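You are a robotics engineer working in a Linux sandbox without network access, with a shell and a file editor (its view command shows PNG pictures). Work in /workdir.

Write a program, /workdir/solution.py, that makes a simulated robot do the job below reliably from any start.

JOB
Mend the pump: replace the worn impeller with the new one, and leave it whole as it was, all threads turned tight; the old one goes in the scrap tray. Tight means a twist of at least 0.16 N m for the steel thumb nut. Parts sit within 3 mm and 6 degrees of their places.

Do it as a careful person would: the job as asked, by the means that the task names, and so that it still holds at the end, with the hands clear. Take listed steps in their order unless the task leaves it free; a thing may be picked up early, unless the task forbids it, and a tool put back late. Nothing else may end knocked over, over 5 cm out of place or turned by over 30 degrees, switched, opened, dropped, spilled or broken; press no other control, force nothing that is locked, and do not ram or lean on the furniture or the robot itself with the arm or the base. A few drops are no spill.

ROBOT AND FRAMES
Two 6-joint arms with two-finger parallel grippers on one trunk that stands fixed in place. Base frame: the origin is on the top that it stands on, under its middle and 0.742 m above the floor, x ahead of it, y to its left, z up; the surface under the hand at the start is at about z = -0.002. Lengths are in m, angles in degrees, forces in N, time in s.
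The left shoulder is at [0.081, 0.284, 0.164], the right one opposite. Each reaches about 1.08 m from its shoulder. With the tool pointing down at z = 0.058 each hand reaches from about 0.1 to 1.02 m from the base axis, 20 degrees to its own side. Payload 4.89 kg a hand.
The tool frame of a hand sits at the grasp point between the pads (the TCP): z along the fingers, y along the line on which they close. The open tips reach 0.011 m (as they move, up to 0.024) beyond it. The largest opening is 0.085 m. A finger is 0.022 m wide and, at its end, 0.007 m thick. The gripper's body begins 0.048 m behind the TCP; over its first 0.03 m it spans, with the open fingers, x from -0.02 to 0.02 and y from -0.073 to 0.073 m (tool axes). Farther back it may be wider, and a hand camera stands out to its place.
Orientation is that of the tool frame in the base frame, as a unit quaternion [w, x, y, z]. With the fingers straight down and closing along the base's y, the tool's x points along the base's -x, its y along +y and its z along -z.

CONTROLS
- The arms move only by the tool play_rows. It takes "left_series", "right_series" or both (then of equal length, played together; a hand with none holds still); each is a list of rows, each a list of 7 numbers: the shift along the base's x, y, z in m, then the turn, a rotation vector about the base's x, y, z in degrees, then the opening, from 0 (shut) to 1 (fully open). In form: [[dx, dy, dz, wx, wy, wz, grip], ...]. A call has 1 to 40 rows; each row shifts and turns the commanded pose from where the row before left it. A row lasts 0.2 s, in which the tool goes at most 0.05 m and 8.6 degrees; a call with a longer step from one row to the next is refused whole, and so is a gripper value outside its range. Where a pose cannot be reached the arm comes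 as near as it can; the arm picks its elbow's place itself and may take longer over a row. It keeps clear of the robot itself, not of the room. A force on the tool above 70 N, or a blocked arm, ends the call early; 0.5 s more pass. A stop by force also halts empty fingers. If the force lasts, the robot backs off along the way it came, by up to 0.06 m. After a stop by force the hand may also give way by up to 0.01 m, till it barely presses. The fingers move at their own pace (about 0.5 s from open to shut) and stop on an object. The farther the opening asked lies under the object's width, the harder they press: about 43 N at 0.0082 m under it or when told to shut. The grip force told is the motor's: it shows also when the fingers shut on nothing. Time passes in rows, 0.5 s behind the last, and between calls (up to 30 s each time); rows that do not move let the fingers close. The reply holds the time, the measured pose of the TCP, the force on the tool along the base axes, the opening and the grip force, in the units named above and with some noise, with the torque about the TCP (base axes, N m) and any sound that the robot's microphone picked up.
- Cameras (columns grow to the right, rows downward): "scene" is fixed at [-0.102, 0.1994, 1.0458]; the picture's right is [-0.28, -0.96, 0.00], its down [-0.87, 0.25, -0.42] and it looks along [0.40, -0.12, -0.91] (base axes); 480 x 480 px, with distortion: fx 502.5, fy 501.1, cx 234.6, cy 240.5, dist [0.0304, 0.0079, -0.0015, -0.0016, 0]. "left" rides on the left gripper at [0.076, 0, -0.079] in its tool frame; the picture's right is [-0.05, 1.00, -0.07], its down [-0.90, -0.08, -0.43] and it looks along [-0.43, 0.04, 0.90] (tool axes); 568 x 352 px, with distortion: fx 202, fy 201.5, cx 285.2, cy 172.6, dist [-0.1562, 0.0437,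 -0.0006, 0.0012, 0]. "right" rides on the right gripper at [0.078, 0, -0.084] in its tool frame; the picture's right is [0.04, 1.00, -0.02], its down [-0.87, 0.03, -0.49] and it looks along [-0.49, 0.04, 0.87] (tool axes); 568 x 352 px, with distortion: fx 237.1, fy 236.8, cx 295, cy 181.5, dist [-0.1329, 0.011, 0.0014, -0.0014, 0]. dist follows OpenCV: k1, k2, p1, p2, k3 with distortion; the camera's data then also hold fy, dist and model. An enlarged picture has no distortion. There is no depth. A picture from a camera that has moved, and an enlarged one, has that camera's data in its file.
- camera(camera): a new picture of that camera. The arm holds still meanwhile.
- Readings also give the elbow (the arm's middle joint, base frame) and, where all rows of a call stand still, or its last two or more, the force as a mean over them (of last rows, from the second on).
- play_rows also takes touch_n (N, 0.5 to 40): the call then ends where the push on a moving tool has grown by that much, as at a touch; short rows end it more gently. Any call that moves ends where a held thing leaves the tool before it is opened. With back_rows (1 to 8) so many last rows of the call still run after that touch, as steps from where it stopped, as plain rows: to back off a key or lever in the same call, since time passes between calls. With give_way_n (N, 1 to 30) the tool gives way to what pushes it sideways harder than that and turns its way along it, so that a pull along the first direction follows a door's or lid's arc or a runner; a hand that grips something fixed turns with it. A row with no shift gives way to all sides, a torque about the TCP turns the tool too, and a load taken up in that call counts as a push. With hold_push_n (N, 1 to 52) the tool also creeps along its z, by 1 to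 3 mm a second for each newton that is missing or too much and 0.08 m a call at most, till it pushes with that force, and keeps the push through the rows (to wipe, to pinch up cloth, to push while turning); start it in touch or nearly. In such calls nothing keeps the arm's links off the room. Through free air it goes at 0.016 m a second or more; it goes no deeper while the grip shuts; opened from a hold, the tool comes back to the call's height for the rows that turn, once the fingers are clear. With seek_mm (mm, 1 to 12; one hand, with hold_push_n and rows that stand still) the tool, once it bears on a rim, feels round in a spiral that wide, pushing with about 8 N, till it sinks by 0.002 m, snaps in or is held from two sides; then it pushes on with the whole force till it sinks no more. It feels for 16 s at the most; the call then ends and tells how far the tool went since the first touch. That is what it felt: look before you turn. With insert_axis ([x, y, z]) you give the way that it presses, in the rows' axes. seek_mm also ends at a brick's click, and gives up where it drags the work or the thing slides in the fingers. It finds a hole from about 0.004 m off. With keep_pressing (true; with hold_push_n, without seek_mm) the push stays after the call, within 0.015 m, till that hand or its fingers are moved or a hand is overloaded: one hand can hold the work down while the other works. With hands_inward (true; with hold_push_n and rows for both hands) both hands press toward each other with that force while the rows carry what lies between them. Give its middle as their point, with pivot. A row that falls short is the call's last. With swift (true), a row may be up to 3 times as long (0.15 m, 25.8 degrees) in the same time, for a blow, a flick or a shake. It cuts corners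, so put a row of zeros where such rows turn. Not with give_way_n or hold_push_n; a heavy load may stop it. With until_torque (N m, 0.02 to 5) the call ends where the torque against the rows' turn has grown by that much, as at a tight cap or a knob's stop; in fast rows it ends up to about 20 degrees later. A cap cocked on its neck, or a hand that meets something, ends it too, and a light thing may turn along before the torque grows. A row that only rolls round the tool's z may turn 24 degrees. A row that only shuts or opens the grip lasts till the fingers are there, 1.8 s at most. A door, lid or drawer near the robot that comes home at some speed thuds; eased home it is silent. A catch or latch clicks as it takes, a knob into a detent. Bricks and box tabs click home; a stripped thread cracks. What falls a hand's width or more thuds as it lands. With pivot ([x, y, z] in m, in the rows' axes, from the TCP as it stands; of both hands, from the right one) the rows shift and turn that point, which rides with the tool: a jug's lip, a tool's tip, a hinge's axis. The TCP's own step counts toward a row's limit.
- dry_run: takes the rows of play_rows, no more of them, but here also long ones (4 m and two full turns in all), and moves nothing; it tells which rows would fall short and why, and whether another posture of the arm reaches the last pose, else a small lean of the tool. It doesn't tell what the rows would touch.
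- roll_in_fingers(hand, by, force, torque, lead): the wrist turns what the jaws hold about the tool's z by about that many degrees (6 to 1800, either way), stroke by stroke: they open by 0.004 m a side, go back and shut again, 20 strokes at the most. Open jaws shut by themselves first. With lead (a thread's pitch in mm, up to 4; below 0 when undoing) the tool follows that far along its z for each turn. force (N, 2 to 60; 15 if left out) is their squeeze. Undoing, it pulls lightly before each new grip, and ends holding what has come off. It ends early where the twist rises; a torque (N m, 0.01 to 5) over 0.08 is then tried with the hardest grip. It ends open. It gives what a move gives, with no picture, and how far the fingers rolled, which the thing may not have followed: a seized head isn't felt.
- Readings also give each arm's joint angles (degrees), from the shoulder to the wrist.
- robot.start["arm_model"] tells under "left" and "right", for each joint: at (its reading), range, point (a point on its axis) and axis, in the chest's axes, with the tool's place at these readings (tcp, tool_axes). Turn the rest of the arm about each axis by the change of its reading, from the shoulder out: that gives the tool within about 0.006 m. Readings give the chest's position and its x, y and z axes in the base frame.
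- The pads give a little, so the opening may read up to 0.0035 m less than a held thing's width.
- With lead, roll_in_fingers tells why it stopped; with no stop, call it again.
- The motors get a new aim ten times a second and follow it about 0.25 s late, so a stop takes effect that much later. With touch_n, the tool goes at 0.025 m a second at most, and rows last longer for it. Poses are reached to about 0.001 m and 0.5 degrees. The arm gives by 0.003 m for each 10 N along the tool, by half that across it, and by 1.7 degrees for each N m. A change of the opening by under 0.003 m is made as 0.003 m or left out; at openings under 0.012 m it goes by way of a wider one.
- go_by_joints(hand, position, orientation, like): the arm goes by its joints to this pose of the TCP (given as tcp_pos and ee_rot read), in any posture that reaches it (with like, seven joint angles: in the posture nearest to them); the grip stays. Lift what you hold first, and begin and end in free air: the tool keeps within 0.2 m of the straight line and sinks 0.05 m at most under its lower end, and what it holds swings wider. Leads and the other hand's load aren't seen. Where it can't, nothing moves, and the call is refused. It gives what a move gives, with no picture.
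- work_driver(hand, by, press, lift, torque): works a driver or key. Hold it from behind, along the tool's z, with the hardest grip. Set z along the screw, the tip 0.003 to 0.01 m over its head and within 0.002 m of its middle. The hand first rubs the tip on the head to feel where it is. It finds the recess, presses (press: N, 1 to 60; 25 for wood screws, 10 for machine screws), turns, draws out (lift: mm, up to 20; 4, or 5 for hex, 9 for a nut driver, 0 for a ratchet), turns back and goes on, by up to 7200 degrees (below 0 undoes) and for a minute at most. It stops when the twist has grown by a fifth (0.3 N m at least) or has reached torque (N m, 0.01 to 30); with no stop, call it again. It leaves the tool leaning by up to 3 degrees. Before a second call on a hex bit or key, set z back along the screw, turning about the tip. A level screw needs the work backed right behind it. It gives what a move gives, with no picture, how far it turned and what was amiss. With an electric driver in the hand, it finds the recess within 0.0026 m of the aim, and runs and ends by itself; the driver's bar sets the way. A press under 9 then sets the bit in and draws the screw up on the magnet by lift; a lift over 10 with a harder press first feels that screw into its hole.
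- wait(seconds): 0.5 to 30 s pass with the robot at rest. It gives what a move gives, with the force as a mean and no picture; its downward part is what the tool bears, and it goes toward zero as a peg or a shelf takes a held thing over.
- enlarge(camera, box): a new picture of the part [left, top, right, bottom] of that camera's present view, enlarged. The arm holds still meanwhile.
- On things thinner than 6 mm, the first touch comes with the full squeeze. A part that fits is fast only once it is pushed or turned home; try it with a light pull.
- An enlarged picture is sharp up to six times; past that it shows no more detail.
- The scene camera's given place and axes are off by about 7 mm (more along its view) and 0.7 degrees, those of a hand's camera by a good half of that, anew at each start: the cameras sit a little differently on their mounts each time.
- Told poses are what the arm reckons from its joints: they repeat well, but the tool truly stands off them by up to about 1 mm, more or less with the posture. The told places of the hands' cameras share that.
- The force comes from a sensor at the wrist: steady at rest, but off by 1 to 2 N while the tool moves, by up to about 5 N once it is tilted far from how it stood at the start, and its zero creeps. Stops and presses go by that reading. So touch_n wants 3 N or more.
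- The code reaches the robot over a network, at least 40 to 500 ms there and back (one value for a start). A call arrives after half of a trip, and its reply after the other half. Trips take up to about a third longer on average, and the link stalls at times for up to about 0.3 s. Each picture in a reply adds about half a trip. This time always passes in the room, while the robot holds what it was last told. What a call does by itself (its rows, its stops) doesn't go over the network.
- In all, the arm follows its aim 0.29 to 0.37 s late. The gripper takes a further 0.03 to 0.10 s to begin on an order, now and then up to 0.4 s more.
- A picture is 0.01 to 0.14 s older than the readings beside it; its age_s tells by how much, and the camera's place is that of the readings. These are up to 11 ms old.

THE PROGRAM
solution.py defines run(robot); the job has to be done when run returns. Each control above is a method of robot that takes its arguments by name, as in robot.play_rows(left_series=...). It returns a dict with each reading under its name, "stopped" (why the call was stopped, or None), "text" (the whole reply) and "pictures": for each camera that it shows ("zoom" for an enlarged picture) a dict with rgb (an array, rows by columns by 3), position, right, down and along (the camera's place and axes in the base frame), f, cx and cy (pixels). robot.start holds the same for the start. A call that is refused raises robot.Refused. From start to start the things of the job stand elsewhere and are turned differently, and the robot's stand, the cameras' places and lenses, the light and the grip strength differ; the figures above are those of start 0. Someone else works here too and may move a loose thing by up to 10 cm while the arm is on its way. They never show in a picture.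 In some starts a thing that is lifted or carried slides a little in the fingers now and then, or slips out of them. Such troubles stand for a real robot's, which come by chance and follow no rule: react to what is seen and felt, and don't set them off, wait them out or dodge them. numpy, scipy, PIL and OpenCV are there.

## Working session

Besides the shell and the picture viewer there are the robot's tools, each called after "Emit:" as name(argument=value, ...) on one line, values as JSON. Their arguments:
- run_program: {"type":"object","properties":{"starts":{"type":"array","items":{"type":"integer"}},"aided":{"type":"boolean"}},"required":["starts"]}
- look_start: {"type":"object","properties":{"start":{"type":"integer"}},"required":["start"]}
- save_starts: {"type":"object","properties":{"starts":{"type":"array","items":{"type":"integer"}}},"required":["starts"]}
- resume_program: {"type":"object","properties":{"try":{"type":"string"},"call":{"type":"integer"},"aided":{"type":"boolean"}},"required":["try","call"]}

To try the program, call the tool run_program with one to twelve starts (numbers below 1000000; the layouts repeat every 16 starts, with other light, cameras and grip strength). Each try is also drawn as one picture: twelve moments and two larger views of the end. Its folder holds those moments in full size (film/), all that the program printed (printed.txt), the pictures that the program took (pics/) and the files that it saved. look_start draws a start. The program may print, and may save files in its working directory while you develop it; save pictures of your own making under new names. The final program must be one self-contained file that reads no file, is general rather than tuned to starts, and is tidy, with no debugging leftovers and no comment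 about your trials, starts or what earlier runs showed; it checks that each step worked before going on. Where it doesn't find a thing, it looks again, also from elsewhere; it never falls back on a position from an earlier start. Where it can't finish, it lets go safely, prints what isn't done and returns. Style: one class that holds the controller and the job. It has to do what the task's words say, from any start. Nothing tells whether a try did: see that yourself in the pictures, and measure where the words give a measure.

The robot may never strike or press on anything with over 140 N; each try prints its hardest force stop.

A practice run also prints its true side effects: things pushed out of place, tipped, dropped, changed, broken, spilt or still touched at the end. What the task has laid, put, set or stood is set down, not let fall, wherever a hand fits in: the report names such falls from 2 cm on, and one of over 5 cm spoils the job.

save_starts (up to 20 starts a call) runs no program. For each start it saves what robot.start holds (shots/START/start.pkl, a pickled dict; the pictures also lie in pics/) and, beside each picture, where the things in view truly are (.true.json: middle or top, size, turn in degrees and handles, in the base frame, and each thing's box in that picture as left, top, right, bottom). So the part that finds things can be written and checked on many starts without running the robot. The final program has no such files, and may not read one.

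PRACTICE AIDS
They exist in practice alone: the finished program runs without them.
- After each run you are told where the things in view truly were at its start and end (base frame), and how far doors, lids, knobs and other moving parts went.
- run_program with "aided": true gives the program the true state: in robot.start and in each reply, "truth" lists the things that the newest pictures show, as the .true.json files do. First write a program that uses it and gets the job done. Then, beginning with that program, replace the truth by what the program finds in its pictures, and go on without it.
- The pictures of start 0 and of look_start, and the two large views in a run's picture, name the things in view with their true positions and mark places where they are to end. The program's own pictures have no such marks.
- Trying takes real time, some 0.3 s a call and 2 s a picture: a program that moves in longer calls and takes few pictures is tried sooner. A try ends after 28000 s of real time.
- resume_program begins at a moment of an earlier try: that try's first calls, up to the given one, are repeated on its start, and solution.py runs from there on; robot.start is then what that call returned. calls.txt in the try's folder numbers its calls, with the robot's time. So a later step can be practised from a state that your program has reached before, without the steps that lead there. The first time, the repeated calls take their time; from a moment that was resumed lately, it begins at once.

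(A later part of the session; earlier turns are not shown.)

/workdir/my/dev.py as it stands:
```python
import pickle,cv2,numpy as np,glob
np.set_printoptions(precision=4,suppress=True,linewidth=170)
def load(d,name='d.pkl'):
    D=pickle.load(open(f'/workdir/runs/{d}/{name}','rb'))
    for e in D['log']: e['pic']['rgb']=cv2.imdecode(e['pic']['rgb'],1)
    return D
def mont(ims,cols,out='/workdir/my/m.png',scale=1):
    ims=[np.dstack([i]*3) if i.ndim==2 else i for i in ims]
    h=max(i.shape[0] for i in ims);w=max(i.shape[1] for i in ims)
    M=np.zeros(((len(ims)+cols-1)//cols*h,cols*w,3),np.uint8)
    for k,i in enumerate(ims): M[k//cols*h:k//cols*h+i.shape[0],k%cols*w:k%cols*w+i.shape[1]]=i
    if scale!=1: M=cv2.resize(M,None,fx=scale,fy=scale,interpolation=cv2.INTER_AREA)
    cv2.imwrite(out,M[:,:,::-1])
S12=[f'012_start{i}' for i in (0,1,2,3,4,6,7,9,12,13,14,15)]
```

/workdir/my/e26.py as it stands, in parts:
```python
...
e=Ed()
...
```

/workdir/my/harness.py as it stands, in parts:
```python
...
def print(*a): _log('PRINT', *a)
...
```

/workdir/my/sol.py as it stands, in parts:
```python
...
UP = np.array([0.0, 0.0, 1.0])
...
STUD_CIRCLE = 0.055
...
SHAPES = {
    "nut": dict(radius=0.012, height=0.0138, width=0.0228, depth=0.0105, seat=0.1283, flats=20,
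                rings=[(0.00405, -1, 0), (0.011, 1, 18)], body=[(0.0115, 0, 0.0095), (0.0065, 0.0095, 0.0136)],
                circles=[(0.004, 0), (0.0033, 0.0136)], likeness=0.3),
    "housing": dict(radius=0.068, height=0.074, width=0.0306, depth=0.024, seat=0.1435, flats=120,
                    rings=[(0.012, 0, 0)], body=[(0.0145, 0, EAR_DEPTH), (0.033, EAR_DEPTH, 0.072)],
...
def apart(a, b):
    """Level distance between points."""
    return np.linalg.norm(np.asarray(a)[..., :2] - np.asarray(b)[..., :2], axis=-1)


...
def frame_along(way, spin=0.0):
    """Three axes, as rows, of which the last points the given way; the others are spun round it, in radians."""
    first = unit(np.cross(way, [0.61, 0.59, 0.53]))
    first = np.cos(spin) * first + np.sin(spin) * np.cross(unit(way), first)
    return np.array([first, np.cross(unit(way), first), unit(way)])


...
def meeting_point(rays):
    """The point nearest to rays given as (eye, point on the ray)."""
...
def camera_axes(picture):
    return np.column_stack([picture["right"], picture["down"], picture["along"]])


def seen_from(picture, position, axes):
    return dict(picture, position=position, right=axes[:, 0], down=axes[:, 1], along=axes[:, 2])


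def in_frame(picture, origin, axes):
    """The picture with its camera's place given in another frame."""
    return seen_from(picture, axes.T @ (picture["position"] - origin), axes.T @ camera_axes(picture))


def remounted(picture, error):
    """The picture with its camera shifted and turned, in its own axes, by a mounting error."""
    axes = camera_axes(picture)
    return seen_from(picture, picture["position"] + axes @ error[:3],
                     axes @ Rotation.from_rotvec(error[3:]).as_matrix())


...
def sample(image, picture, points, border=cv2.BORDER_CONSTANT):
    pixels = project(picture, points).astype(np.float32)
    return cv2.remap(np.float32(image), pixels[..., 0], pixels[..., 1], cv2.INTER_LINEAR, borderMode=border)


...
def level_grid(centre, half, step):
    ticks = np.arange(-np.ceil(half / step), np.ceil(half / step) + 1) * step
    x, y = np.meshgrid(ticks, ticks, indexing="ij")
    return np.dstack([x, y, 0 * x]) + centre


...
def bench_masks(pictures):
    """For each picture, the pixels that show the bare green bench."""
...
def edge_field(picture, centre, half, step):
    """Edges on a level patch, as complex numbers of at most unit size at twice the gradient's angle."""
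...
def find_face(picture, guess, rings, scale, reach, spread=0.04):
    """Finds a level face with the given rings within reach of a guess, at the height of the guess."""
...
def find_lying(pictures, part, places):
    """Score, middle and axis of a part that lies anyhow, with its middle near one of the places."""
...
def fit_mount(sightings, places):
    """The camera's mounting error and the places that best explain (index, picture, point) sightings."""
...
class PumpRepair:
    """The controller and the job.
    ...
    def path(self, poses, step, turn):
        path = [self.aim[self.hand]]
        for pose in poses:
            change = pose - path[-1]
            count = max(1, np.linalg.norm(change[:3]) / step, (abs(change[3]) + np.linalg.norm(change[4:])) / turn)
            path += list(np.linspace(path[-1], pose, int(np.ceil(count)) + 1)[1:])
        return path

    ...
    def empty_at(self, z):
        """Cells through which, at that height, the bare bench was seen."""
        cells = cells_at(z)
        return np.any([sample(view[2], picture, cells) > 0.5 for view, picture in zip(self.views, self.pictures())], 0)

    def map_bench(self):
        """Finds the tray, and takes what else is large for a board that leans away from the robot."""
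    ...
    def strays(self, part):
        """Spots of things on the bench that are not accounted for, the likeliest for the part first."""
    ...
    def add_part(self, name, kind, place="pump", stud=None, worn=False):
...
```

Emit:
run_program(starts=[124,125,126,127,128,129,130,131,132,133,134,135])

```text
start 124: the program ran to its end; ended at 1591 s after 579 calls; force stops 0; side effects: none; picture: runs/041_start124/film.png
truly, at the start (base frame, m): new impeller middle [0.326, -0.085, 0.002], turned 108.0 degrees; pump housing middle [0.19, 0.078, 0.099], turned -90.0 degrees; shaft cap middle [0.19, 0.078, 0.09], turned -90.0 degrees; steel thumb nut middle [0.244, 0.078, 0.113], turned -90.0 degrees; steel thumb nut middle [0.163, 0.125, 0.114], turned -91.0 degrees; steel thumb nut middle [0.162, 0.031, 0.114], turned -32.0 degrees; worn impeller middle [0.19, 0.078, 0.076], turned -90.0 degrees; scrap top [0.131, -0.143, -0.002], turned -78.0 degrees; leaflet middle [0.512, 0.037, 0.133], turned -88.0 degrees
truly, at the end (base frame, m): new impeller middle [0.19, 0.078, 0.076], turned 90.0 degrees; pump housing middle [0.191, 0.078, 0.099], turned -91.0 degrees; shaft cap middle [0.19, 0.078, 0.09], turned -92.0 degrees; steel thumb nut middle [0.244, 0.078, 0.113], turned -20.0 degrees; steel thumb nut middle [0.163, 0.125, 0.113], turned -56.0 degrees; steel thumb nut middle [0.162, 0.031, 0.113], turned -94.0 degrees; worn impeller middle [0.132, -0.144, 0.006], turned -50.0 degrees; scrap top [0.131, -0.143, -0.002], turned -78.0 degrees
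The pump is mended.

start 125: the program ran to its end; ended at 1586 s after 596 calls; force stops 0; side effects: none; picture: runs/041_start125/film.png
truly, at the start (base frame, m): new impeller middle [0.224, -0.044, 0.001], turned 139.0 degrees; pump housing middle [0.161, 0.084, 0.098], turned -95.0 degrees; steel thumb nut middle [0.214, 0.08, 0.113], turned -157.0 degrees; steel thumb nut middle [0.137, 0.134, 0.114], turned 36.0 degrees; steel thumb nut middle [0.129, 0.04, 0.113], turned 23.0 degrees; scrap top [0.149, -0.159, -0.003], turned -38.0 degrees; leaflet middle [0.409, -0.047, 0.136], turned -103.0 degrees
truly, at the end (base frame, m): new impeller middle [0.16, 0.085, 0.075], turned 146.0 degrees; pump housing middle [0.161, 0.084, 0.098], turned -95.0 degrees; shaft cap middle [0.16, 0.085, 0.09], turned -97.0 degrees; steel thumb nut middle [0.214, 0.08, 0.112], turned 30.0 degrees; steel thumb nut middle [0.137, 0.134, 0.112], turned -117.0 degrees; steel thumb nut middle [0.129, 0.04, 0.112], turned -80.0 degrees; worn impeller middle [0.15, -0.157, 0.005], turned -100.0 degrees; scrap top [0.149, -0.159, -0.003], turned -38.0 degrees
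The pump is mended.

start 126: the program ran to its end; ended at 1656 s after 607 calls; force stops 0; side effects: none; picture: runs/041_start126/film.png
truly, at the start (base frame, m): new impeller middle [0.312, 0.061, -0.001], turned -102.0 degrees; pump housing middle [0.21, 0.136, 0.097], turned -96.0 degrees; steel thumb nut middle [0.264, 0.13, 0.112], turned 74.0 degrees; steel thumb nut middle [0.187, 0.186, 0.111], turned -96.0 degrees; steel thumb nut middle [0.177, 0.092, 0.112], turned 25.0 degrees; scrap top [0.304, -0.176, -0.005], turned -88.0 degrees; leaflet middle [0.483, 0.173, 0.118], turned -96.0 degrees
truly, at the end (base frame, m): new impeller middle [0.21, 0.136, 0.073], turned -156.0 degrees; pump housing middle [0.21, 0.136, 0.097], turned -95.0 degrees; steel thumb nut middle [0.264, 0.13, 0.111], turned -20.0 degrees; steel thumb nut middle [0.187, 0.186, 0.111], turned -74.0 degrees; steel thumb nut middle [0.177, 0.092, 0.111], turned -147.0 degrees; worn impeller middle [0.305, -0.176, 0.003], turned -60.0 degrees; scrap top [0.304, -0.176, -0.005], turned -88.0 degrees
The pump is mended.

start 127: the program ran to its end; ended at 1545 s after 818 calls; force stops 0; side effects: none; picture: runs/041_start127/film.png
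truly, at the start (base frame, m): new impeller middle [0.129, 0.187, 0.005], turned -61.0 degrees; pump housing middle [0.196, 0.061, 0.1], turned -89.0 degrees; shaft cap middle [0.195, 0.061, 0.092], turned -89.0 degrees; steel thumb nut middle [0.249, 0.062, 0.114], turned -89.0 degrees; steel thumb nut middle [0.168, 0.106, 0.114], turned -89.0 degrees; steel thumb nut middle [0.17, 0.014, 0.115], turned -103.0 degrees; worn impeller middle [0.195, 0.061, 0.077], turned -89.0 degrees; scrap top [0.269, -0.113, 0.001], turned -23.0 degrees; leaflet middle [0.502, 0.182, 0.131], turned -83.0 degrees
truly, at the end (base frame, m): new impeller middle [0.195, 0.06, 0.077], turned -89.0 degrees; pump housing middle [0.196, 0.06, 0.1], turned -88.0 degrees; shaft cap middle [0.195, 0.061, 0.092], turned -90.0 degrees; steel thumb nut middle [0.249, 0.062, 0.114], turned -4.0 degrees; steel thumb nut middle [0.168, 0.106, 0.114], turned -64.0 degrees; steel thumb nut middle [0.17, 0.014, 0.114], turned -64.0 degrees; worn impeller middle [0.27, -0.112, 0.009], turned -85.0 degrees; scrap top [0.269, -0.113, 0.001], turned -23.0 degrees
The pump is mended.

start 128: the program ran to its end; ended at 1656 s after 638 calls; force stops 0; side effects: none; picture: runs/041_start128/film.png
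truly, at the start (base frame, m): new impeller middle [0.278, 0.082, 0.005], turned -20.0 degrees; pump housing middle [0.188, 0.055, 0.1], turned -93.0 degrees; steel thumb nut middle [0.24, 0.053, 0.115], turned 50.0 degrees; steel thumb nut middle [0.163, 0.102, 0.114], turned -93.0 degrees; steel thumb nut middle [0.159, 0.011, 0.115], turned -76.0 degrees; scrap top [0.105, -0.167, 0.002], turned -174.0 degrees; leaflet middle [0.48, 0.113, 0.122], turned -86.0 degrees
truly, at the end (base frame, m): new impeller middle [0.187, 0.055, 0.077], turned -32.0 degrees; pump housing middle [0.188, 0.054, 0.1], turned -93.0 degrees; steel thumb nut middle [0.24, 0.053, 0.114], turned -75.0 degrees; steel thumb nut middle [0.163, 0.102, 0.114], turned -89.0 degrees; steel thumb nut middle [0.159, 0.011, 0.114], turned -82.0 degrees; worn impeller middle [0.108, -0.17, 0.009], turned -55.0 degrees; scrap top [0.105, -0.167, 0.002], turned -174.0 degrees
The pump is mended.

start 129: the program ran to its end; ended at 1866 s after 873 calls; force stops 0; side effects: none; picture: runs/041_start129/film.png
truly, at the start (base frame, m): new impeller middle [0.348, 0.12, 0.004], turned 42.0 degrees; pump housing middle [0.189, 0.136, 0.1], turned -93.0 degrees; steel thumb nut middle [0.242, 0.132, 0.114], turned -93.0 degrees; steel thumb nut middle [0.164, 0.184, 0.114], turned -93.0 degrees; steel thumb nut middle [0.159, 0.091, 0.114], turned -93.0 degrees; scrap top [0.055, -0.148, 0.001], turned -54.0 degrees; leaflet middle [0.525, 0.164, 0.139], turned -96.0 degrees
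truly, at the end (base frame, m): new impeller middle [0.188, 0.135, 0.077], turned 26.0 degrees; pump housing middle [0.189, 0.135, 0.1], turned -93.0 degrees; shaft cap middle [0.188, 0.136, 0.092], turned -63.0 degrees; steel thumb nut middle [0.242, 0.132, 0.114], turned -55.0 degrees; steel thumb nut middle [0.164, 0.184, 0.114], turned 24.0 degrees; steel thumb nut middle [0.159, 0.091, 0.114], turned -100.0 degrees; worn impeller middle [0.056, -0.148, 0.008], turned -115.0 degrees; scrap top [0.055, -0.148, 0.001], turned -54.0 degrees
The pump is mended.

start 130: the program ran to its end; ended at 1465 s after 588 calls; force stops 0; side effects: none; picture: runs/041_start130/film.png
truly, at the start (base frame, m): new impeller middle [0.306, -0.07, 0.007], turned 92.0 degrees; pump housing middle [0.202, 0.042, 0.1], turned -94.0 degrees; steel thumb nut middle [0.253, 0.038, 0.115], turned 126.0 degrees; steel thumb nut middle [0.179, 0.089, 0.114], turned -94.0 degrees; steel thumb nut middle [0.172, -0.001, 0.114], turned 114.0 degrees; scrap top [0.138, -0.171, 0.004], turned -97.0 degrees; leaflet middle [0.498, -0.001, 0.141], turned -92.0 degrees
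truly, at the end (base frame, m): new impeller middle [0.202, 0.042, 0.078], turned 85.0 degrees; pump housing middle [0.202, 0.042, 0.1], turned -94.0 degrees; shaft cap middle [0.202, 0.042, 0.092], turned -95.0 degrees; steel thumb nut middle [0.253, 0.038, 0.114], turned -132.0 degrees; steel thumb nut middle [0.179, 0.089, 0.114], turned -134.0 degrees; steel thumb nut middle [0.172, -0.001, 0.114], turned -140.0 degrees; worn impeller middle [0.141, -0.17, 0.011], turned -69.0 degrees; scrap top [0.138, -0.171, 0.004], turned -97.0 degrees
The pump is mended.

start 131: the program ran to its end; ended at 1667 s after 741 calls; force stops 0; side effects: none; picture: runs/041_start131/film.png
truly, at the start (base frame, m): new impeller middle [0.022, 0.128, 0.001], turned -16.0 degrees; pump housing middle [0.176, 0.151, 0.099], turned -87.0 degrees; steel thumb nut middle [0.23, 0.154, 0.114], turned 35.0 degrees; steel thumb nut middle [0.145, 0.197, 0.114], turned 16.0 degrees; steel thumb nut middle [0.151, 0.102, 0.114], turned -87.0 degrees; scrap top [0.169, -0.069, -0.003], turned 19.0 degrees; leaflet middle [0.496, 0.168, 0.132], turned -91.0 degrees
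truly, at the end (base frame, m): pump housing middle [0.175, 0.151, 0.099], turned -87.0 degrees; steel thumb nut middle [0.23, 0.154, 0.114], turned -16.0 degrees; steel thumb nut middle [0.145, 0.197, 0.114], turned 102.0 degrees; steel thumb nut middle [0.151, 0.102, 0.114], turned -105.0 degrees; worn impeller middle [0.17, -0.071, 0.005], turned -40.0 degrees; scrap top [0.169, -0.069, -0.003], turned 19.0 degrees
The pump is mended.

start 132: the program ran to its end; ended at 1870 s after 632 calls; force stops 0; side effects: none; picture: runs/041_start132/film.png
truly, at the start (base frame, m): new impeller middle [0.219, -0.209, 0.004], turned -141.0 degrees; pump housing middle [0.174, -0.08, 0.112], turned -94.0 degrees; steel thumb nut middle [0.233, -0.084, 0.13], turned -92.0 degrees; steel thumb nut middle [0.147, -0.025, 0.129], turned -179.0 degrees; steel thumb nut middle [0.14, -0.129, 0.128], turned -94.0 degrees; scrap top [0.012, -0.21, 0.0], turned -94.0 degrees; leaflet middle [0.433, -0.144, 0.121], turned -92.0 degrees
truly, at the end (base frame, m): new impeller middle [0.173, -0.08, 0.086], turned -153.0 degrees; pump housing middle [0.173, -0.079, 0.112], turned -94.0 degrees; steel thumb nut middle [0.233, -0.084, 0.128], turned 64.0 degrees; steel thumb nut middle [0.147, -0.025, 0.128], turned -160.0 degrees; steel thumb nut middle [0.14, -0.129, 0.128], turned 25.0 degrees; worn impeller middle [0.015, -0.212, 0.008], turned -64.0 degrees; scrap top [0.012, -0.21, 0.0], turned -94.0 degrees
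The pump is mended.

start 133: the program ran to its end; ended at 1713 s after 653 calls; force stops 0; side effects: none; picture: runs/041_start133/film.png
truly, at the start (base frame, m): new impeller middle [0.268, 0.122, 0.002], turned -141.0 degrees; pump housing middle [0.176, 0.015, 0.101], turned -97.0 degrees; shaft cap middle [0.176, 0.015, 0.092], turned -97.0 degrees; steel thumb nut middle [0.231, 0.008, 0.116], turned -97.0 degrees; steel thumb nut middle [0.154, 0.066, 0.116], turned 86.0 degrees; steel thumb nut middle [0.143, -0.03, 0.116], turned 177.0 degrees; worn impeller middle [0.176, 0.015, 0.077], turned -97.0 degrees; scrap top [0.181, -0.163, -0.002], turned -67.0 degrees; leaflet middle [0.454, -0.1, 0.119], turned -97.0 degrees
truly, at the end (base frame, m): new impeller middle [0.176, 0.015, 0.077], turned -97.0 degrees; pump housing middle [0.176, 0.015, 0.101], turned -96.0 degrees; shaft cap middle [0.176, 0.015, 0.092], turned -152.0 degrees; steel thumb nut middle [0.231, 0.008, 0.116], turned -158.0 degrees; steel thumb nut middle [0.154, 0.066, 0.116], turned -38.0 degrees; steel thumb nut middle [0.143, -0.03, 0.116], turned 60.0 degrees; worn impeller middle [0.183, -0.165, 0.006], turned -125.0 degrees; scrap top [0.181, -0.163, -0.002], turned -67.0 degrees
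The pump is mended.

start 134: the program ran to its end; ended at 1712 s after 622 calls; force stops 0; side effects: none; picture: runs/041_start134/film.png
truly, at the start (base frame, m): new impeller middle [0.129, 0.04, 0.004], turned -167.0 degrees; pump housing middle [0.201, 0.099, 0.097], turned -95.0 degrees; steel thumb nut middle [0.253, 0.094, 0.112], turned 179.0 degrees; steel thumb nut middle [0.179, 0.147, 0.111], turned -95.0 degrees; steel thumb nut middle [0.171, 0.056, 0.112], turned 108.0 degrees; scrap top [0.105, -0.118, 0.0], turned -1.0 degrees; leaflet middle [0.53, 0.129, 0.137], turned -105.0 degrees
truly, at the end (base frame, m): new impeller middle [0.201, 0.099, 0.075], turned 145.0 degrees; pump housing middle [0.201, 0.1, 0.097], turned -95.0 degrees; shaft cap middle [0.201, 0.099, 0.089], turned -96.0 degrees; steel thumb nut middle [0.253, 0.094, 0.111], turned -105.0 degrees; steel thumb nut middle [0.179, 0.147, 0.111], turned -110.0 degrees; steel thumb nut middle [0.171, 0.056, 0.111], turned -103.0 degrees; worn impeller middle [0.105, -0.118, 0.008], turned -60.0 degrees; scrap top [0.105, -0.118, 0.0], turned -1.0 degrees
The pump is mended.

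start 135: the program ran to its end; ended at 7501 s after 5358 calls; force stops 0; side effects: none; picture: runs/041_start135/film.png
truly, at the start (base frame, m): new impeller middle [0.243, -0.177, 0.004], turned -14.0 degrees; pump housing middle [0.158, -0.114, 0.109], turned -88.0 degrees; steel thumb nut middle [0.216, -0.111, 0.126], turned 170.0 degrees; steel thumb nut middle [0.127, -0.065, 0.124], turned -88.0 degrees; steel thumb nut middle [0.131, -0.166, 0.126], turned 170.0 degrees; scrap top [0.281, -0.406, 0.0], turned 23.0 degrees; leaflet middle [0.412, -0.034, 0.121], turned -76.0 degrees; scrap tray middle [0.281, -0.406, 0.011], turned 23.0 degrees
truly, at the end (base frame, m): new impeller middle [0.158, -0.114, 0.083], turned -87.0 degrees; pump housing middle [0.158, -0.114, 0.109], turned -88.0 degrees; steel thumb nut middle [0.216, -0.111, 0.124], turned -25.0 degrees; steel thumb nut middle [0.23, 0.039, 0.008], turned -165.0 degrees; steel thumb nut middle [0.26, -0.255, 0.003], turned 92.0 degrees; worn impeller middle [0.306, -0.395, 0.008], turned -126.0 degrees; scrap top [0.281, -0.406, 0.0], turned 23.0 degrees
Stopped, as something is in the way of the second thumb nut. Not done: tightening the second thumb nut, tightening the third thumb nut.
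```

View /workdir/runs/041_start135/film.png

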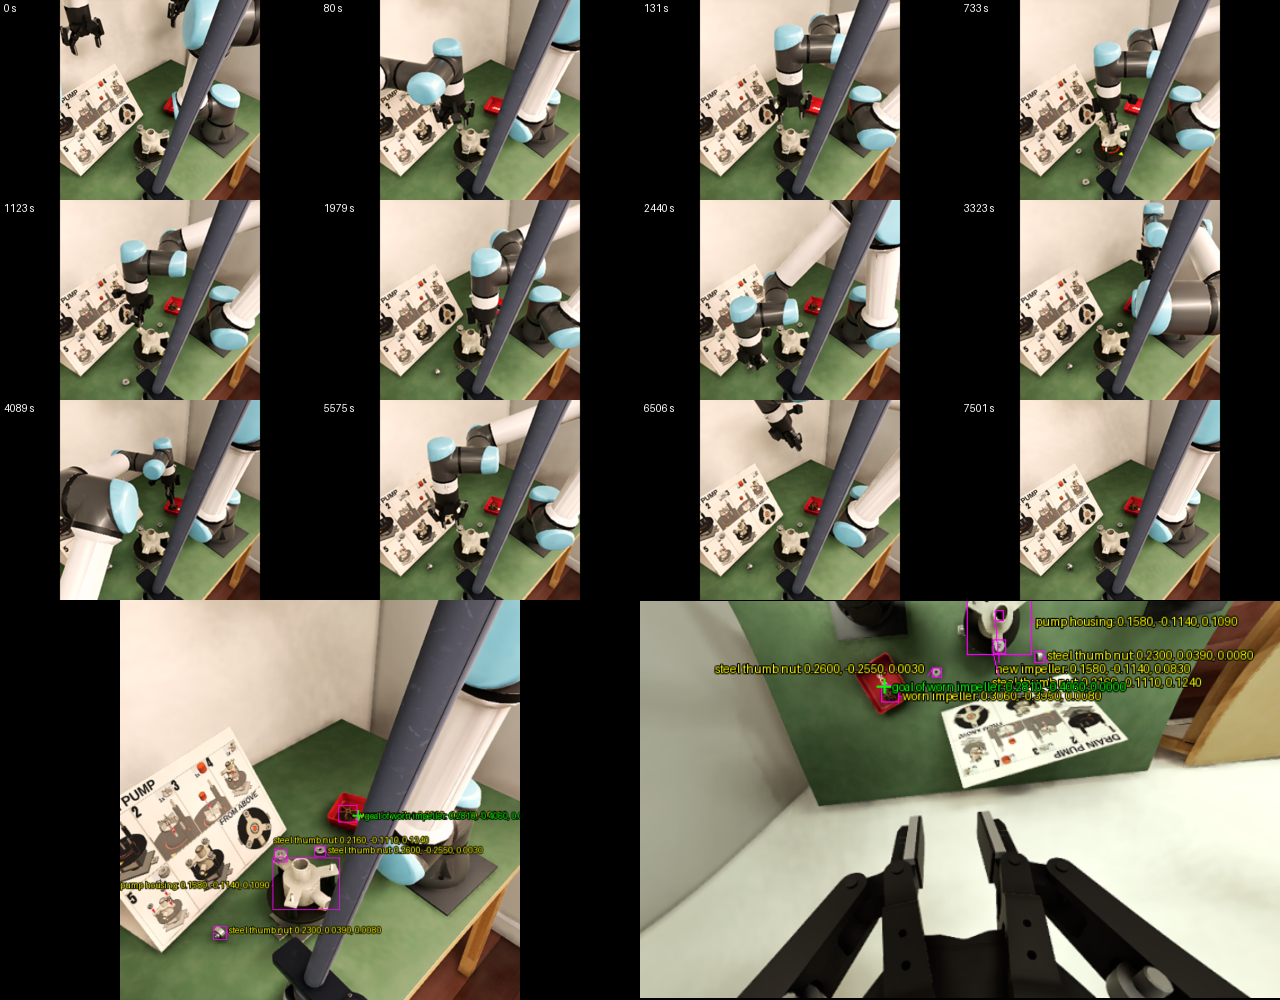

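```bash
cd /workdir; cp solution.py my/final_v1.py; ls runs/041_start135 runs/041_start135/pics | head -20; ls runs/041_start135/pics | wc -l; head -5 runs/041_start135/calls.txt | cut -c1-250; grep -n "roll_in\|left the tool" runs/041_start135/calls.txt | cut -c1-220
```

```text
runs/041_start135:
calls.txt
film
film.png
pics
printed.txt
solution.py

runs/041_start135/pics:
000_left.json
000_left.png
000_right.json
000_right.png
000_scene.json
000_scene.png
005_zoom.json
005_zoom.png
008_zoom.json
008_zoom.png
012_zoom.json
2054
1 4.2 s play_rows
2 4.4 s dry_run
3 9.4 s play_rows
4 9.7 s enlarge
5 10.0 s dry_run
138:138 232.7 s roll_in_fingers
142:142 304.0 s roll_in_fingers
158:158 400.1 s roll_in_fingers
161:161 472.9 s roll_in_fingers
166:166 531.9 s roll_in_fingers
182:182 624.1 s roll_in_fingers
185:185 694.7 s roll_in_fingers
498:498 1213.1 s roll_in_fingers
502:502 1297.6 s roll_in_fingers
```

```bash
cd /workdir; cat runs/041_start135/pics/005_zoom.json | cut -c1-600; echo; cat > my/rawpics.py <<'E'
import sys; sys.path.insert(0,'/workdir/my')
from dev import *
import json,os
def pic(run,n):
    f=f'/workdir/runs/{run}/pics/{n:03d}_zoom'
    p={k:np.array(v) if isinstance(v,list) else v for k,v in json.load(open(f+'.json')).items()}; p['rgb']=cv2.imread(f+'.png')[:,:,::-1].copy(); return p
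def nums(run): return sorted(int(os.path.basename(f).split('_')[0]) for f in glob.glob(f'/workdir/runs/{run}/pics/*_zoom.json'))
def target(run,n,z=0.005):
    p=json.load(open(f'/workdir/runs/{run}/pics/{n:03d}_zoom.json')); w=(284-p['cx'])/p['f']*np.array(p['right'])+(176-p['cy'])/p['f']*np.array(p['down'])+np.array(p['along']); e=np.array(p['position']); return e+w*(z-e[2])/w[2],e
def sheet(run,ns,cols,scale):
    ims=[]
    for n in ns:
        im=pic(run,n)['rgb']; cv2.putText(im,str(n),(4,50),0,1.8,(255,255,0),4); ims.append(im)
    mont(ims,cols,scale=scale)
E
python3 - <<'E'
import sys; sys.path.insert(0,'/workdir/my')
from rawpics import *
run='041_start135'; ns=[n for n in nums(run) if n>503][:64]
sheet(run,ns,8,0.3)
E
```

```text
{"position": [0.3397, -0.331, 0.48], "right": [-0.997, 0.0776, -0.0001], "down": [0.0775, 0.9969, -0.0158], "along": [-0.0012, -0.0158, -0.9999], "f": 418.7, "cx": 261.0, "cy": 305.7, "age_s": 0.019}
```

View /workdir/my/m.png

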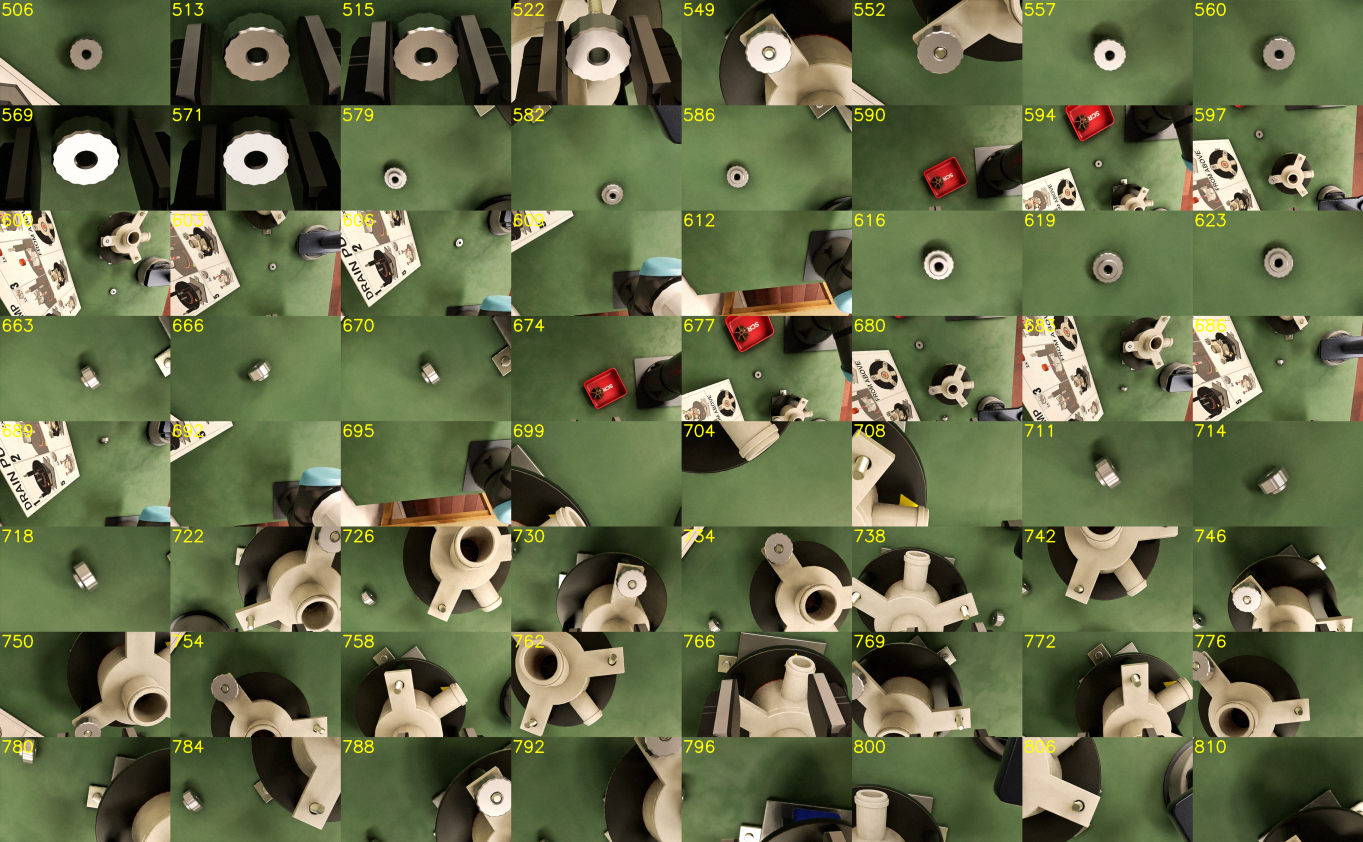

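```bash
cd /workdir; cat > /tmp/e.py <<'E'
import sys; sys.path.insert(0,'/workdir/my')
from rawpics import *
from sol import *
run='041_start135'; ns=[n for n in nums(run) if n<135]
nuts=np.array([[0.216,-0.111,0.131],[0.127,-0.065,0.130],[0.131,-0.166,0.131]])
rows=[]
for n in ns:
    t,e=target(run,n,0.131); i=apart(nuts,t).argmin()
    if apart(nuts[i],t)<0.02 and pic(run,n)['f']>600: rows.append((n,i))
print([n for n,i in rows])
err=np.zeros(6); S=[]
for n,i in rows[len(rows)//2:]:
    raw=pic(run,n); p=remounted(raw,err); f=find_face(p,nuts[i],SHAPES['nut']['rings'],1.06,0.012,0.08)
    if f.score>0.4 and f.fit>0.45: S.append((i,raw,(f.centre-p['position'])@camera_axes(p)))
err,nuts,miss=fit_mount(S,nuts); scale=apart(nuts,nuts.mean(0)).mean()/STUD_CIRCLE
print(err,nuts,miss,scale)
C=[]
for g,t in (((663,666,670),90),((711,714,718),90),((616,619,623),180)):
    spot=meeting_point([target(run,n)[::-1] for n in g]); spot[2]=-0.004
    E=[dict(pic=dict(pic(run,n),rgb=cv2.imencode('.png',pic(run,n)['rgb'])[1]),err=err) for n in g]
    job=PumpRepair.__new__(PumpRepair); job.scale=scale; job.pump_yaw=0; job.parts=[]; job.axis=np.zeros(3); job.bench=0
    part=job.add_part('x','nut'); low,high=sorted([part.span,part.height/2]); step=min(part.span/7,0.0024)
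    places=np.vstack([level_grid(spot+UP*z,0.025,step).reshape(-1,3) for z in np.arange(0.8*low,np.hypot(low,high)+0.008,step)])
    r=find_lying([remounted(pic(run,n),err) for n in g],part,places); print(g,spot,r.score,r.middle,r.axis)
    C.append(dict(run=run,n=g[-1],kind='nut',spot=spot,reach=0.025,rise=0.008,E=E,scale=scale,truth=[dict(centre=r.middle,tilt=t)]))
pickle.dump(C,open('/workdir/my/cases135.pkl','wb'))
ims=[]
for n in (663,666,670,711,714,718):
    p=remounted(pic(run,n),err); mid=C[1]['truth'][0]['centre']; F=frame_along(mid-p['position']); q=in_frame(p,mid,F.T)
    ims.append(np.uint8(sample(p['rgb'],q,level_grid(0*UP,0.022,0.0002))))
for n in (663,666,670,711,714,718):
    p=remounted(pic(run,n),err); F=frame_along(mid-p['position']); q=in_frame(p,mid,F.T)
    g,f=edge_field(q,0*UP,0.022,0.00048); ims.append(cv2.resize(np.uint8(np.abs(f)*255),(221,221)))
mont(ims,6)
E
python3 /tmp/e.py
```

```text
[39, 40, 41, 46, 47, 48, 52, 53, 54, 58, 59, 60, 64, 65, 66, 71, 72, 73, 78, 79, 80, 87, 88, 89, 94, 95, 96, 100, 101, 102, 106, 107, 108, 112, 113, 114, 119, 120, 121, 125, 126, 127]
[-0.0022  0.0023  0.0007  0.0001  0.0042 -0.008 ] [[ 0.2151 -0.1109  0.1331]
 [ 0.125  -0.0646  0.1317]
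 [ 0.1299 -0.1656  0.1332]] 0.00010031302179602104 1.062360844556443
(663, 666, 670) [ 0.1959  0.0276 -0.004 ] 0.3578140223677299 [0.1894 0.0303 0.0085] [ 0.0097 -0.9925 -0.1219]
(711, 714, 718) [ 0.1868  0.028  -0.004 ] 0.3603268959867662 [0.1895 0.0306 0.0092] [ 0.0055 -0.9921 -0.1251]
(616, 619, 623) [ 0.1388  0.0676 -0.004 ] 0.5425802969238713 [0.1395 0.0686 0.0035] [ 0.0035 -0.0287 -0.9996]
```

View /workdir/my/m.png

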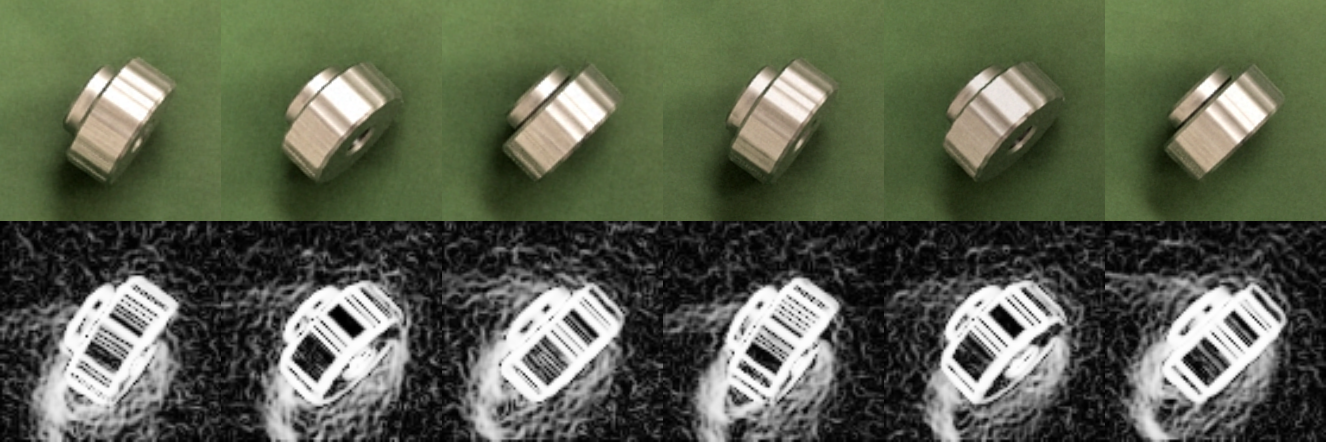

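```bash
cd /workdir; python3 - <<'E'
import sys; sys.path.insert(0,'/workdir/my')
from rawpics import *
run='041_start135'
calls=[l.split() for l in open(f'runs/{run}/calls.txt')]
en=[(int(c[0]),float(c[1])) for c in calls if c[3]=='enlarge']; ns=nums(run); print(len(en),len(ns))
for k in range(len(en)-1):
    if ns[min(k,len(ns)-1)]<570: continue
    plays=sum(c[3]=='play_rows' for c in calls[en[k][0]:en[k+1][0]])
    if plays>3: print('call',en[k],'->',en[k+1],'plays',plays,'pic',ns[k] if k<len(ns)-1 else None, (target(run,ns[k])[0].round(3),target(run,ns[k+1])[0].round(3)) if k<len(ns)-1 else '')
E
ls runs/041_start135/film; python3 - <<'E'
import sys,glob; sys.path.insert(0,'/workdir/my')
from dev import *
fs=sorted(glob.glob('/workdir/runs/041_start135/film/*'))[5:11]
mont([cv2.imread(f)[100:,120:520,::-1] for f in fs],3)
E
```

```text
1024 1024
call (580, 1404.7) -> (619, 1461.6) plays 16 pic 623 (array([0.14 , 0.066, 0.005]), array([0.201, 0.025, 0.005]))
call (875, 1869.5) -> (899, 1895.8) plays 5 pic 923 (array([ 0.318, -0.423,  0.005]), array([ 0.302, -0.487,  0.005]))
call (1255, 2414.7) -> (1288, 2443.8) plays 8 pic 1308 (array([ 0.085, -0.146,  0.005]), array([0.196, 0.024, 0.005]))
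call (1614, 2908.6) -> (1644, 2934.4) plays 5 pic 1671 (array([ 0.085, -0.145,  0.005]), array([ 0.302, -0.486,  0.005]))
call (2008, 3433.7) -> (2044, 3455.5) plays 5 pic 2068 (array([ 0.21 , -0.444,  0.005]), array([ 0.303, -0.486,  0.005]))
call (2546, 4079.4) -> (2558, 4100.4) plays 5 pic 2609 (array([ 0.076, -0.159,  0.005]), array([0.278, 0.49 , 0.005]))
call (3056, 4753.6) -> (3072, 4775.8) plays 4 pic 3122 (array([ 0.123, -0.184,  0.005]), array([0.279, 0.49 , 0.005]))
call (3422, 5261.7) -> (3460, 5285.9) plays 5 pic 3490 (array([ 0.084, -0.081,  0.005]), array([ 0.302, -0.486,  0.005]))
call (3786, 5745.7) -> (3848, 5782.2) plays 5 pic 3856 (array([ 0.067, -0.112,  0.005]), array([ 0.303, -0.487,  0.005]))
call (4921, 6939.3) -> (4965, 6966.0) plays 5 pic 4995 (array([ 0.084, -0.082,  0.005]), array([ 0.304, -0.487,  0.005]))
call (5316, 7452.9) -> (5336, 7471.5) plays 5 pic 5391 (array([ 0.085, -0.081,  0.005]), array([ 0.302, -0.486,  0.005]))
00_0s.png
01_80s.png
02_131s.png
03_733s.png
04_1123s.png
05_1979s.png
06_2440s.png
07_3323s.png
08_4089s.png
09_5575s.png
10_6506s.png
11_7501s.png
```

View /workdir/my/m.png

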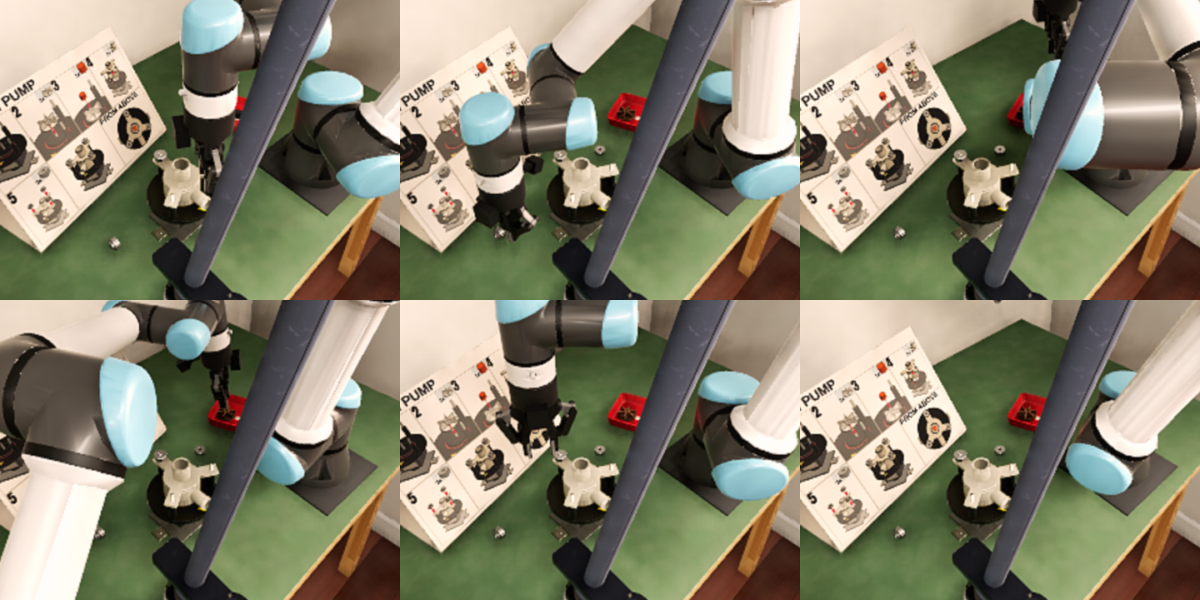

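```bash
cd /workdir; cat > /tmp/f.py <<'E'
import sys; sys.path.insert(0,'/workdir/my')
from rawpics import *
from sol import *
run='041_start135'; C=pickle.load(open('/workdir/my/cases135.pkl','rb')); err=C[0]['E'][0]['err']; scale=C[0]['scale']
ns=[n for n in nums(run) if 1308<n<2100]
near=[n for n in ns if apart(target(run,n)[0],[0.23,0.039])<0.05 and pic(run,n)['f']>600]; print(near)
job=PumpRepair.__new__(PumpRepair); job.scale=scale; job.pump_yaw=0; job.parts=[]; job.axis=np.zeros(3); job.bench=0
part=job.add_part('x','nut'); low,high=sorted([part.span,part.height/2]); step=min(part.span/7,0.0024)
def ev(g,z=-0.004,reach=0.016):
    spot=meeting_point([target(run,n)[::-1] for n in g]); spot[2]=z
    places=np.vstack([level_grid(spot+UP*z,reach,step).reshape(-1,3) for z in np.arange(0.8*low,np.hypot(low,high)+0.008,step)])
    r=find_lying([remounted(pic(run,n),err) for n in g],part,places); print(g,spot,round(r.score,3),r.middle,r.axis)
for k in range(0,len(near)-2,3): ev(near[k:k+3])
tray=[n for n in nums(run) if 800<n<930 and apart(target(run,n)[0],[0.281,-0.406])<0.06 and pic(run,n)['f']>600]; print(tray)
sheet(run,(ns[:32]),8,0.3)
E
python3 /tmp/f.py
```

```text
[1342, 1345, 1349]
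[1342, 1345, 1349] [ 0.1902  0.027  -0.004 ] 0.087 [0.2104 0.031  0.0139] [-0.9617 -0.1678 -0.2168]
[859, 862, 866, 872, 879, 893, 900, 906, 910, 917, 923]
```

View /workdir/my/m.png

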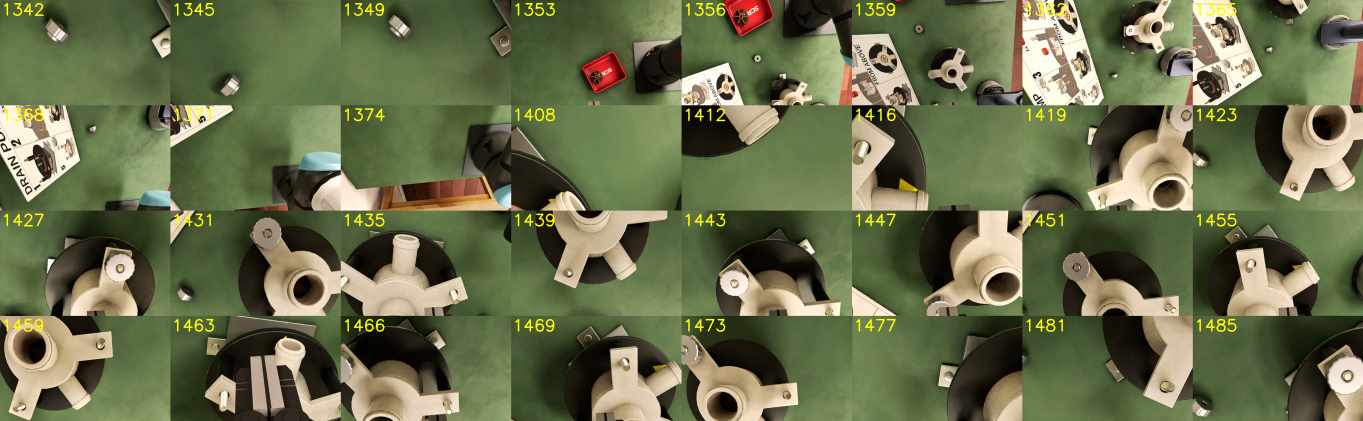

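```bash
cd /workdir; cat > /tmp/g.py <<'E'
import sys; sys.path.insert(0,'/workdir/my')
from rawpics import *
from sol import *
run='041_start135'; C=pickle.load(open('/workdir/my/cases135.pkl','rb')); err=C[0]['E'][0]['err']
D=pickle.load(open('/workdir/runs/040_start119/d.pkl','rb')); ks=sorted(D['saved'])
job=PumpRepair.__new__(PumpRepair); vars(job).update(pickle.loads(D['saved'][ks[-2]]))
job.mount_error['right']=err; job.hand='right'
print([(p.name,p.place) for p in job.parts], job.bench)
nut=[p for p in job.parts if 'second' in p.name][0]; nut.place='lost'; [p for p in job.parts if 'third' in p.name][0].top=np.array([0.26,-0.255,0.01])
ims=[]
for a,b in ((674,695),(1353,1374)):
    P=[pic(run,n) for n in nums(run) if a<=n<=b]
    job.views=[('right',*v) for v in zip(P,bench_masks(P))]; job.map_bench()
    print([s.round(3) for s in job.strays(nut)])
    im=np.dstack([job.terrain>-1,job.empty_at(job.bench+0.4*nut.height),job.once_bare]).astype(np.uint8)*200
    ims.append(cv2.resize(im[::-1,::-1][40:240,130:360],None,fx=2.5,fy=2.5,interpolation=cv2.INTER_NEAREST))
mont(ims,2)
E
python3 /tmp/g.py
```

```text
[('housing', 'pump'), ('first thumb nut', 'pump'), ('second thumb nut', 'bench'), ('third thumb nut', 'bench'), ('shaft cap', 'pump'), ('worn impeller', 'tray'), ('new impeller', 'pump')] -0.004109143100759799
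[array([ 0.075, -0.111, -0.004]), array([ 0.189,  0.03 , -0.004]), array([ 0.519,  0.231, -0.004]), array([ 0.378, -0.234, -0.004]), array([-0.009,  0.309, -0.004])]
[array([ 0.075, -0.111, -0.004]), array([ 0.519,  0.231, -0.004]), array([ 0.228,  0.036, -0.004]), array([-0.009,  0.306, -0.004]), array([ 0.222, -0.453, -0.004])]
```

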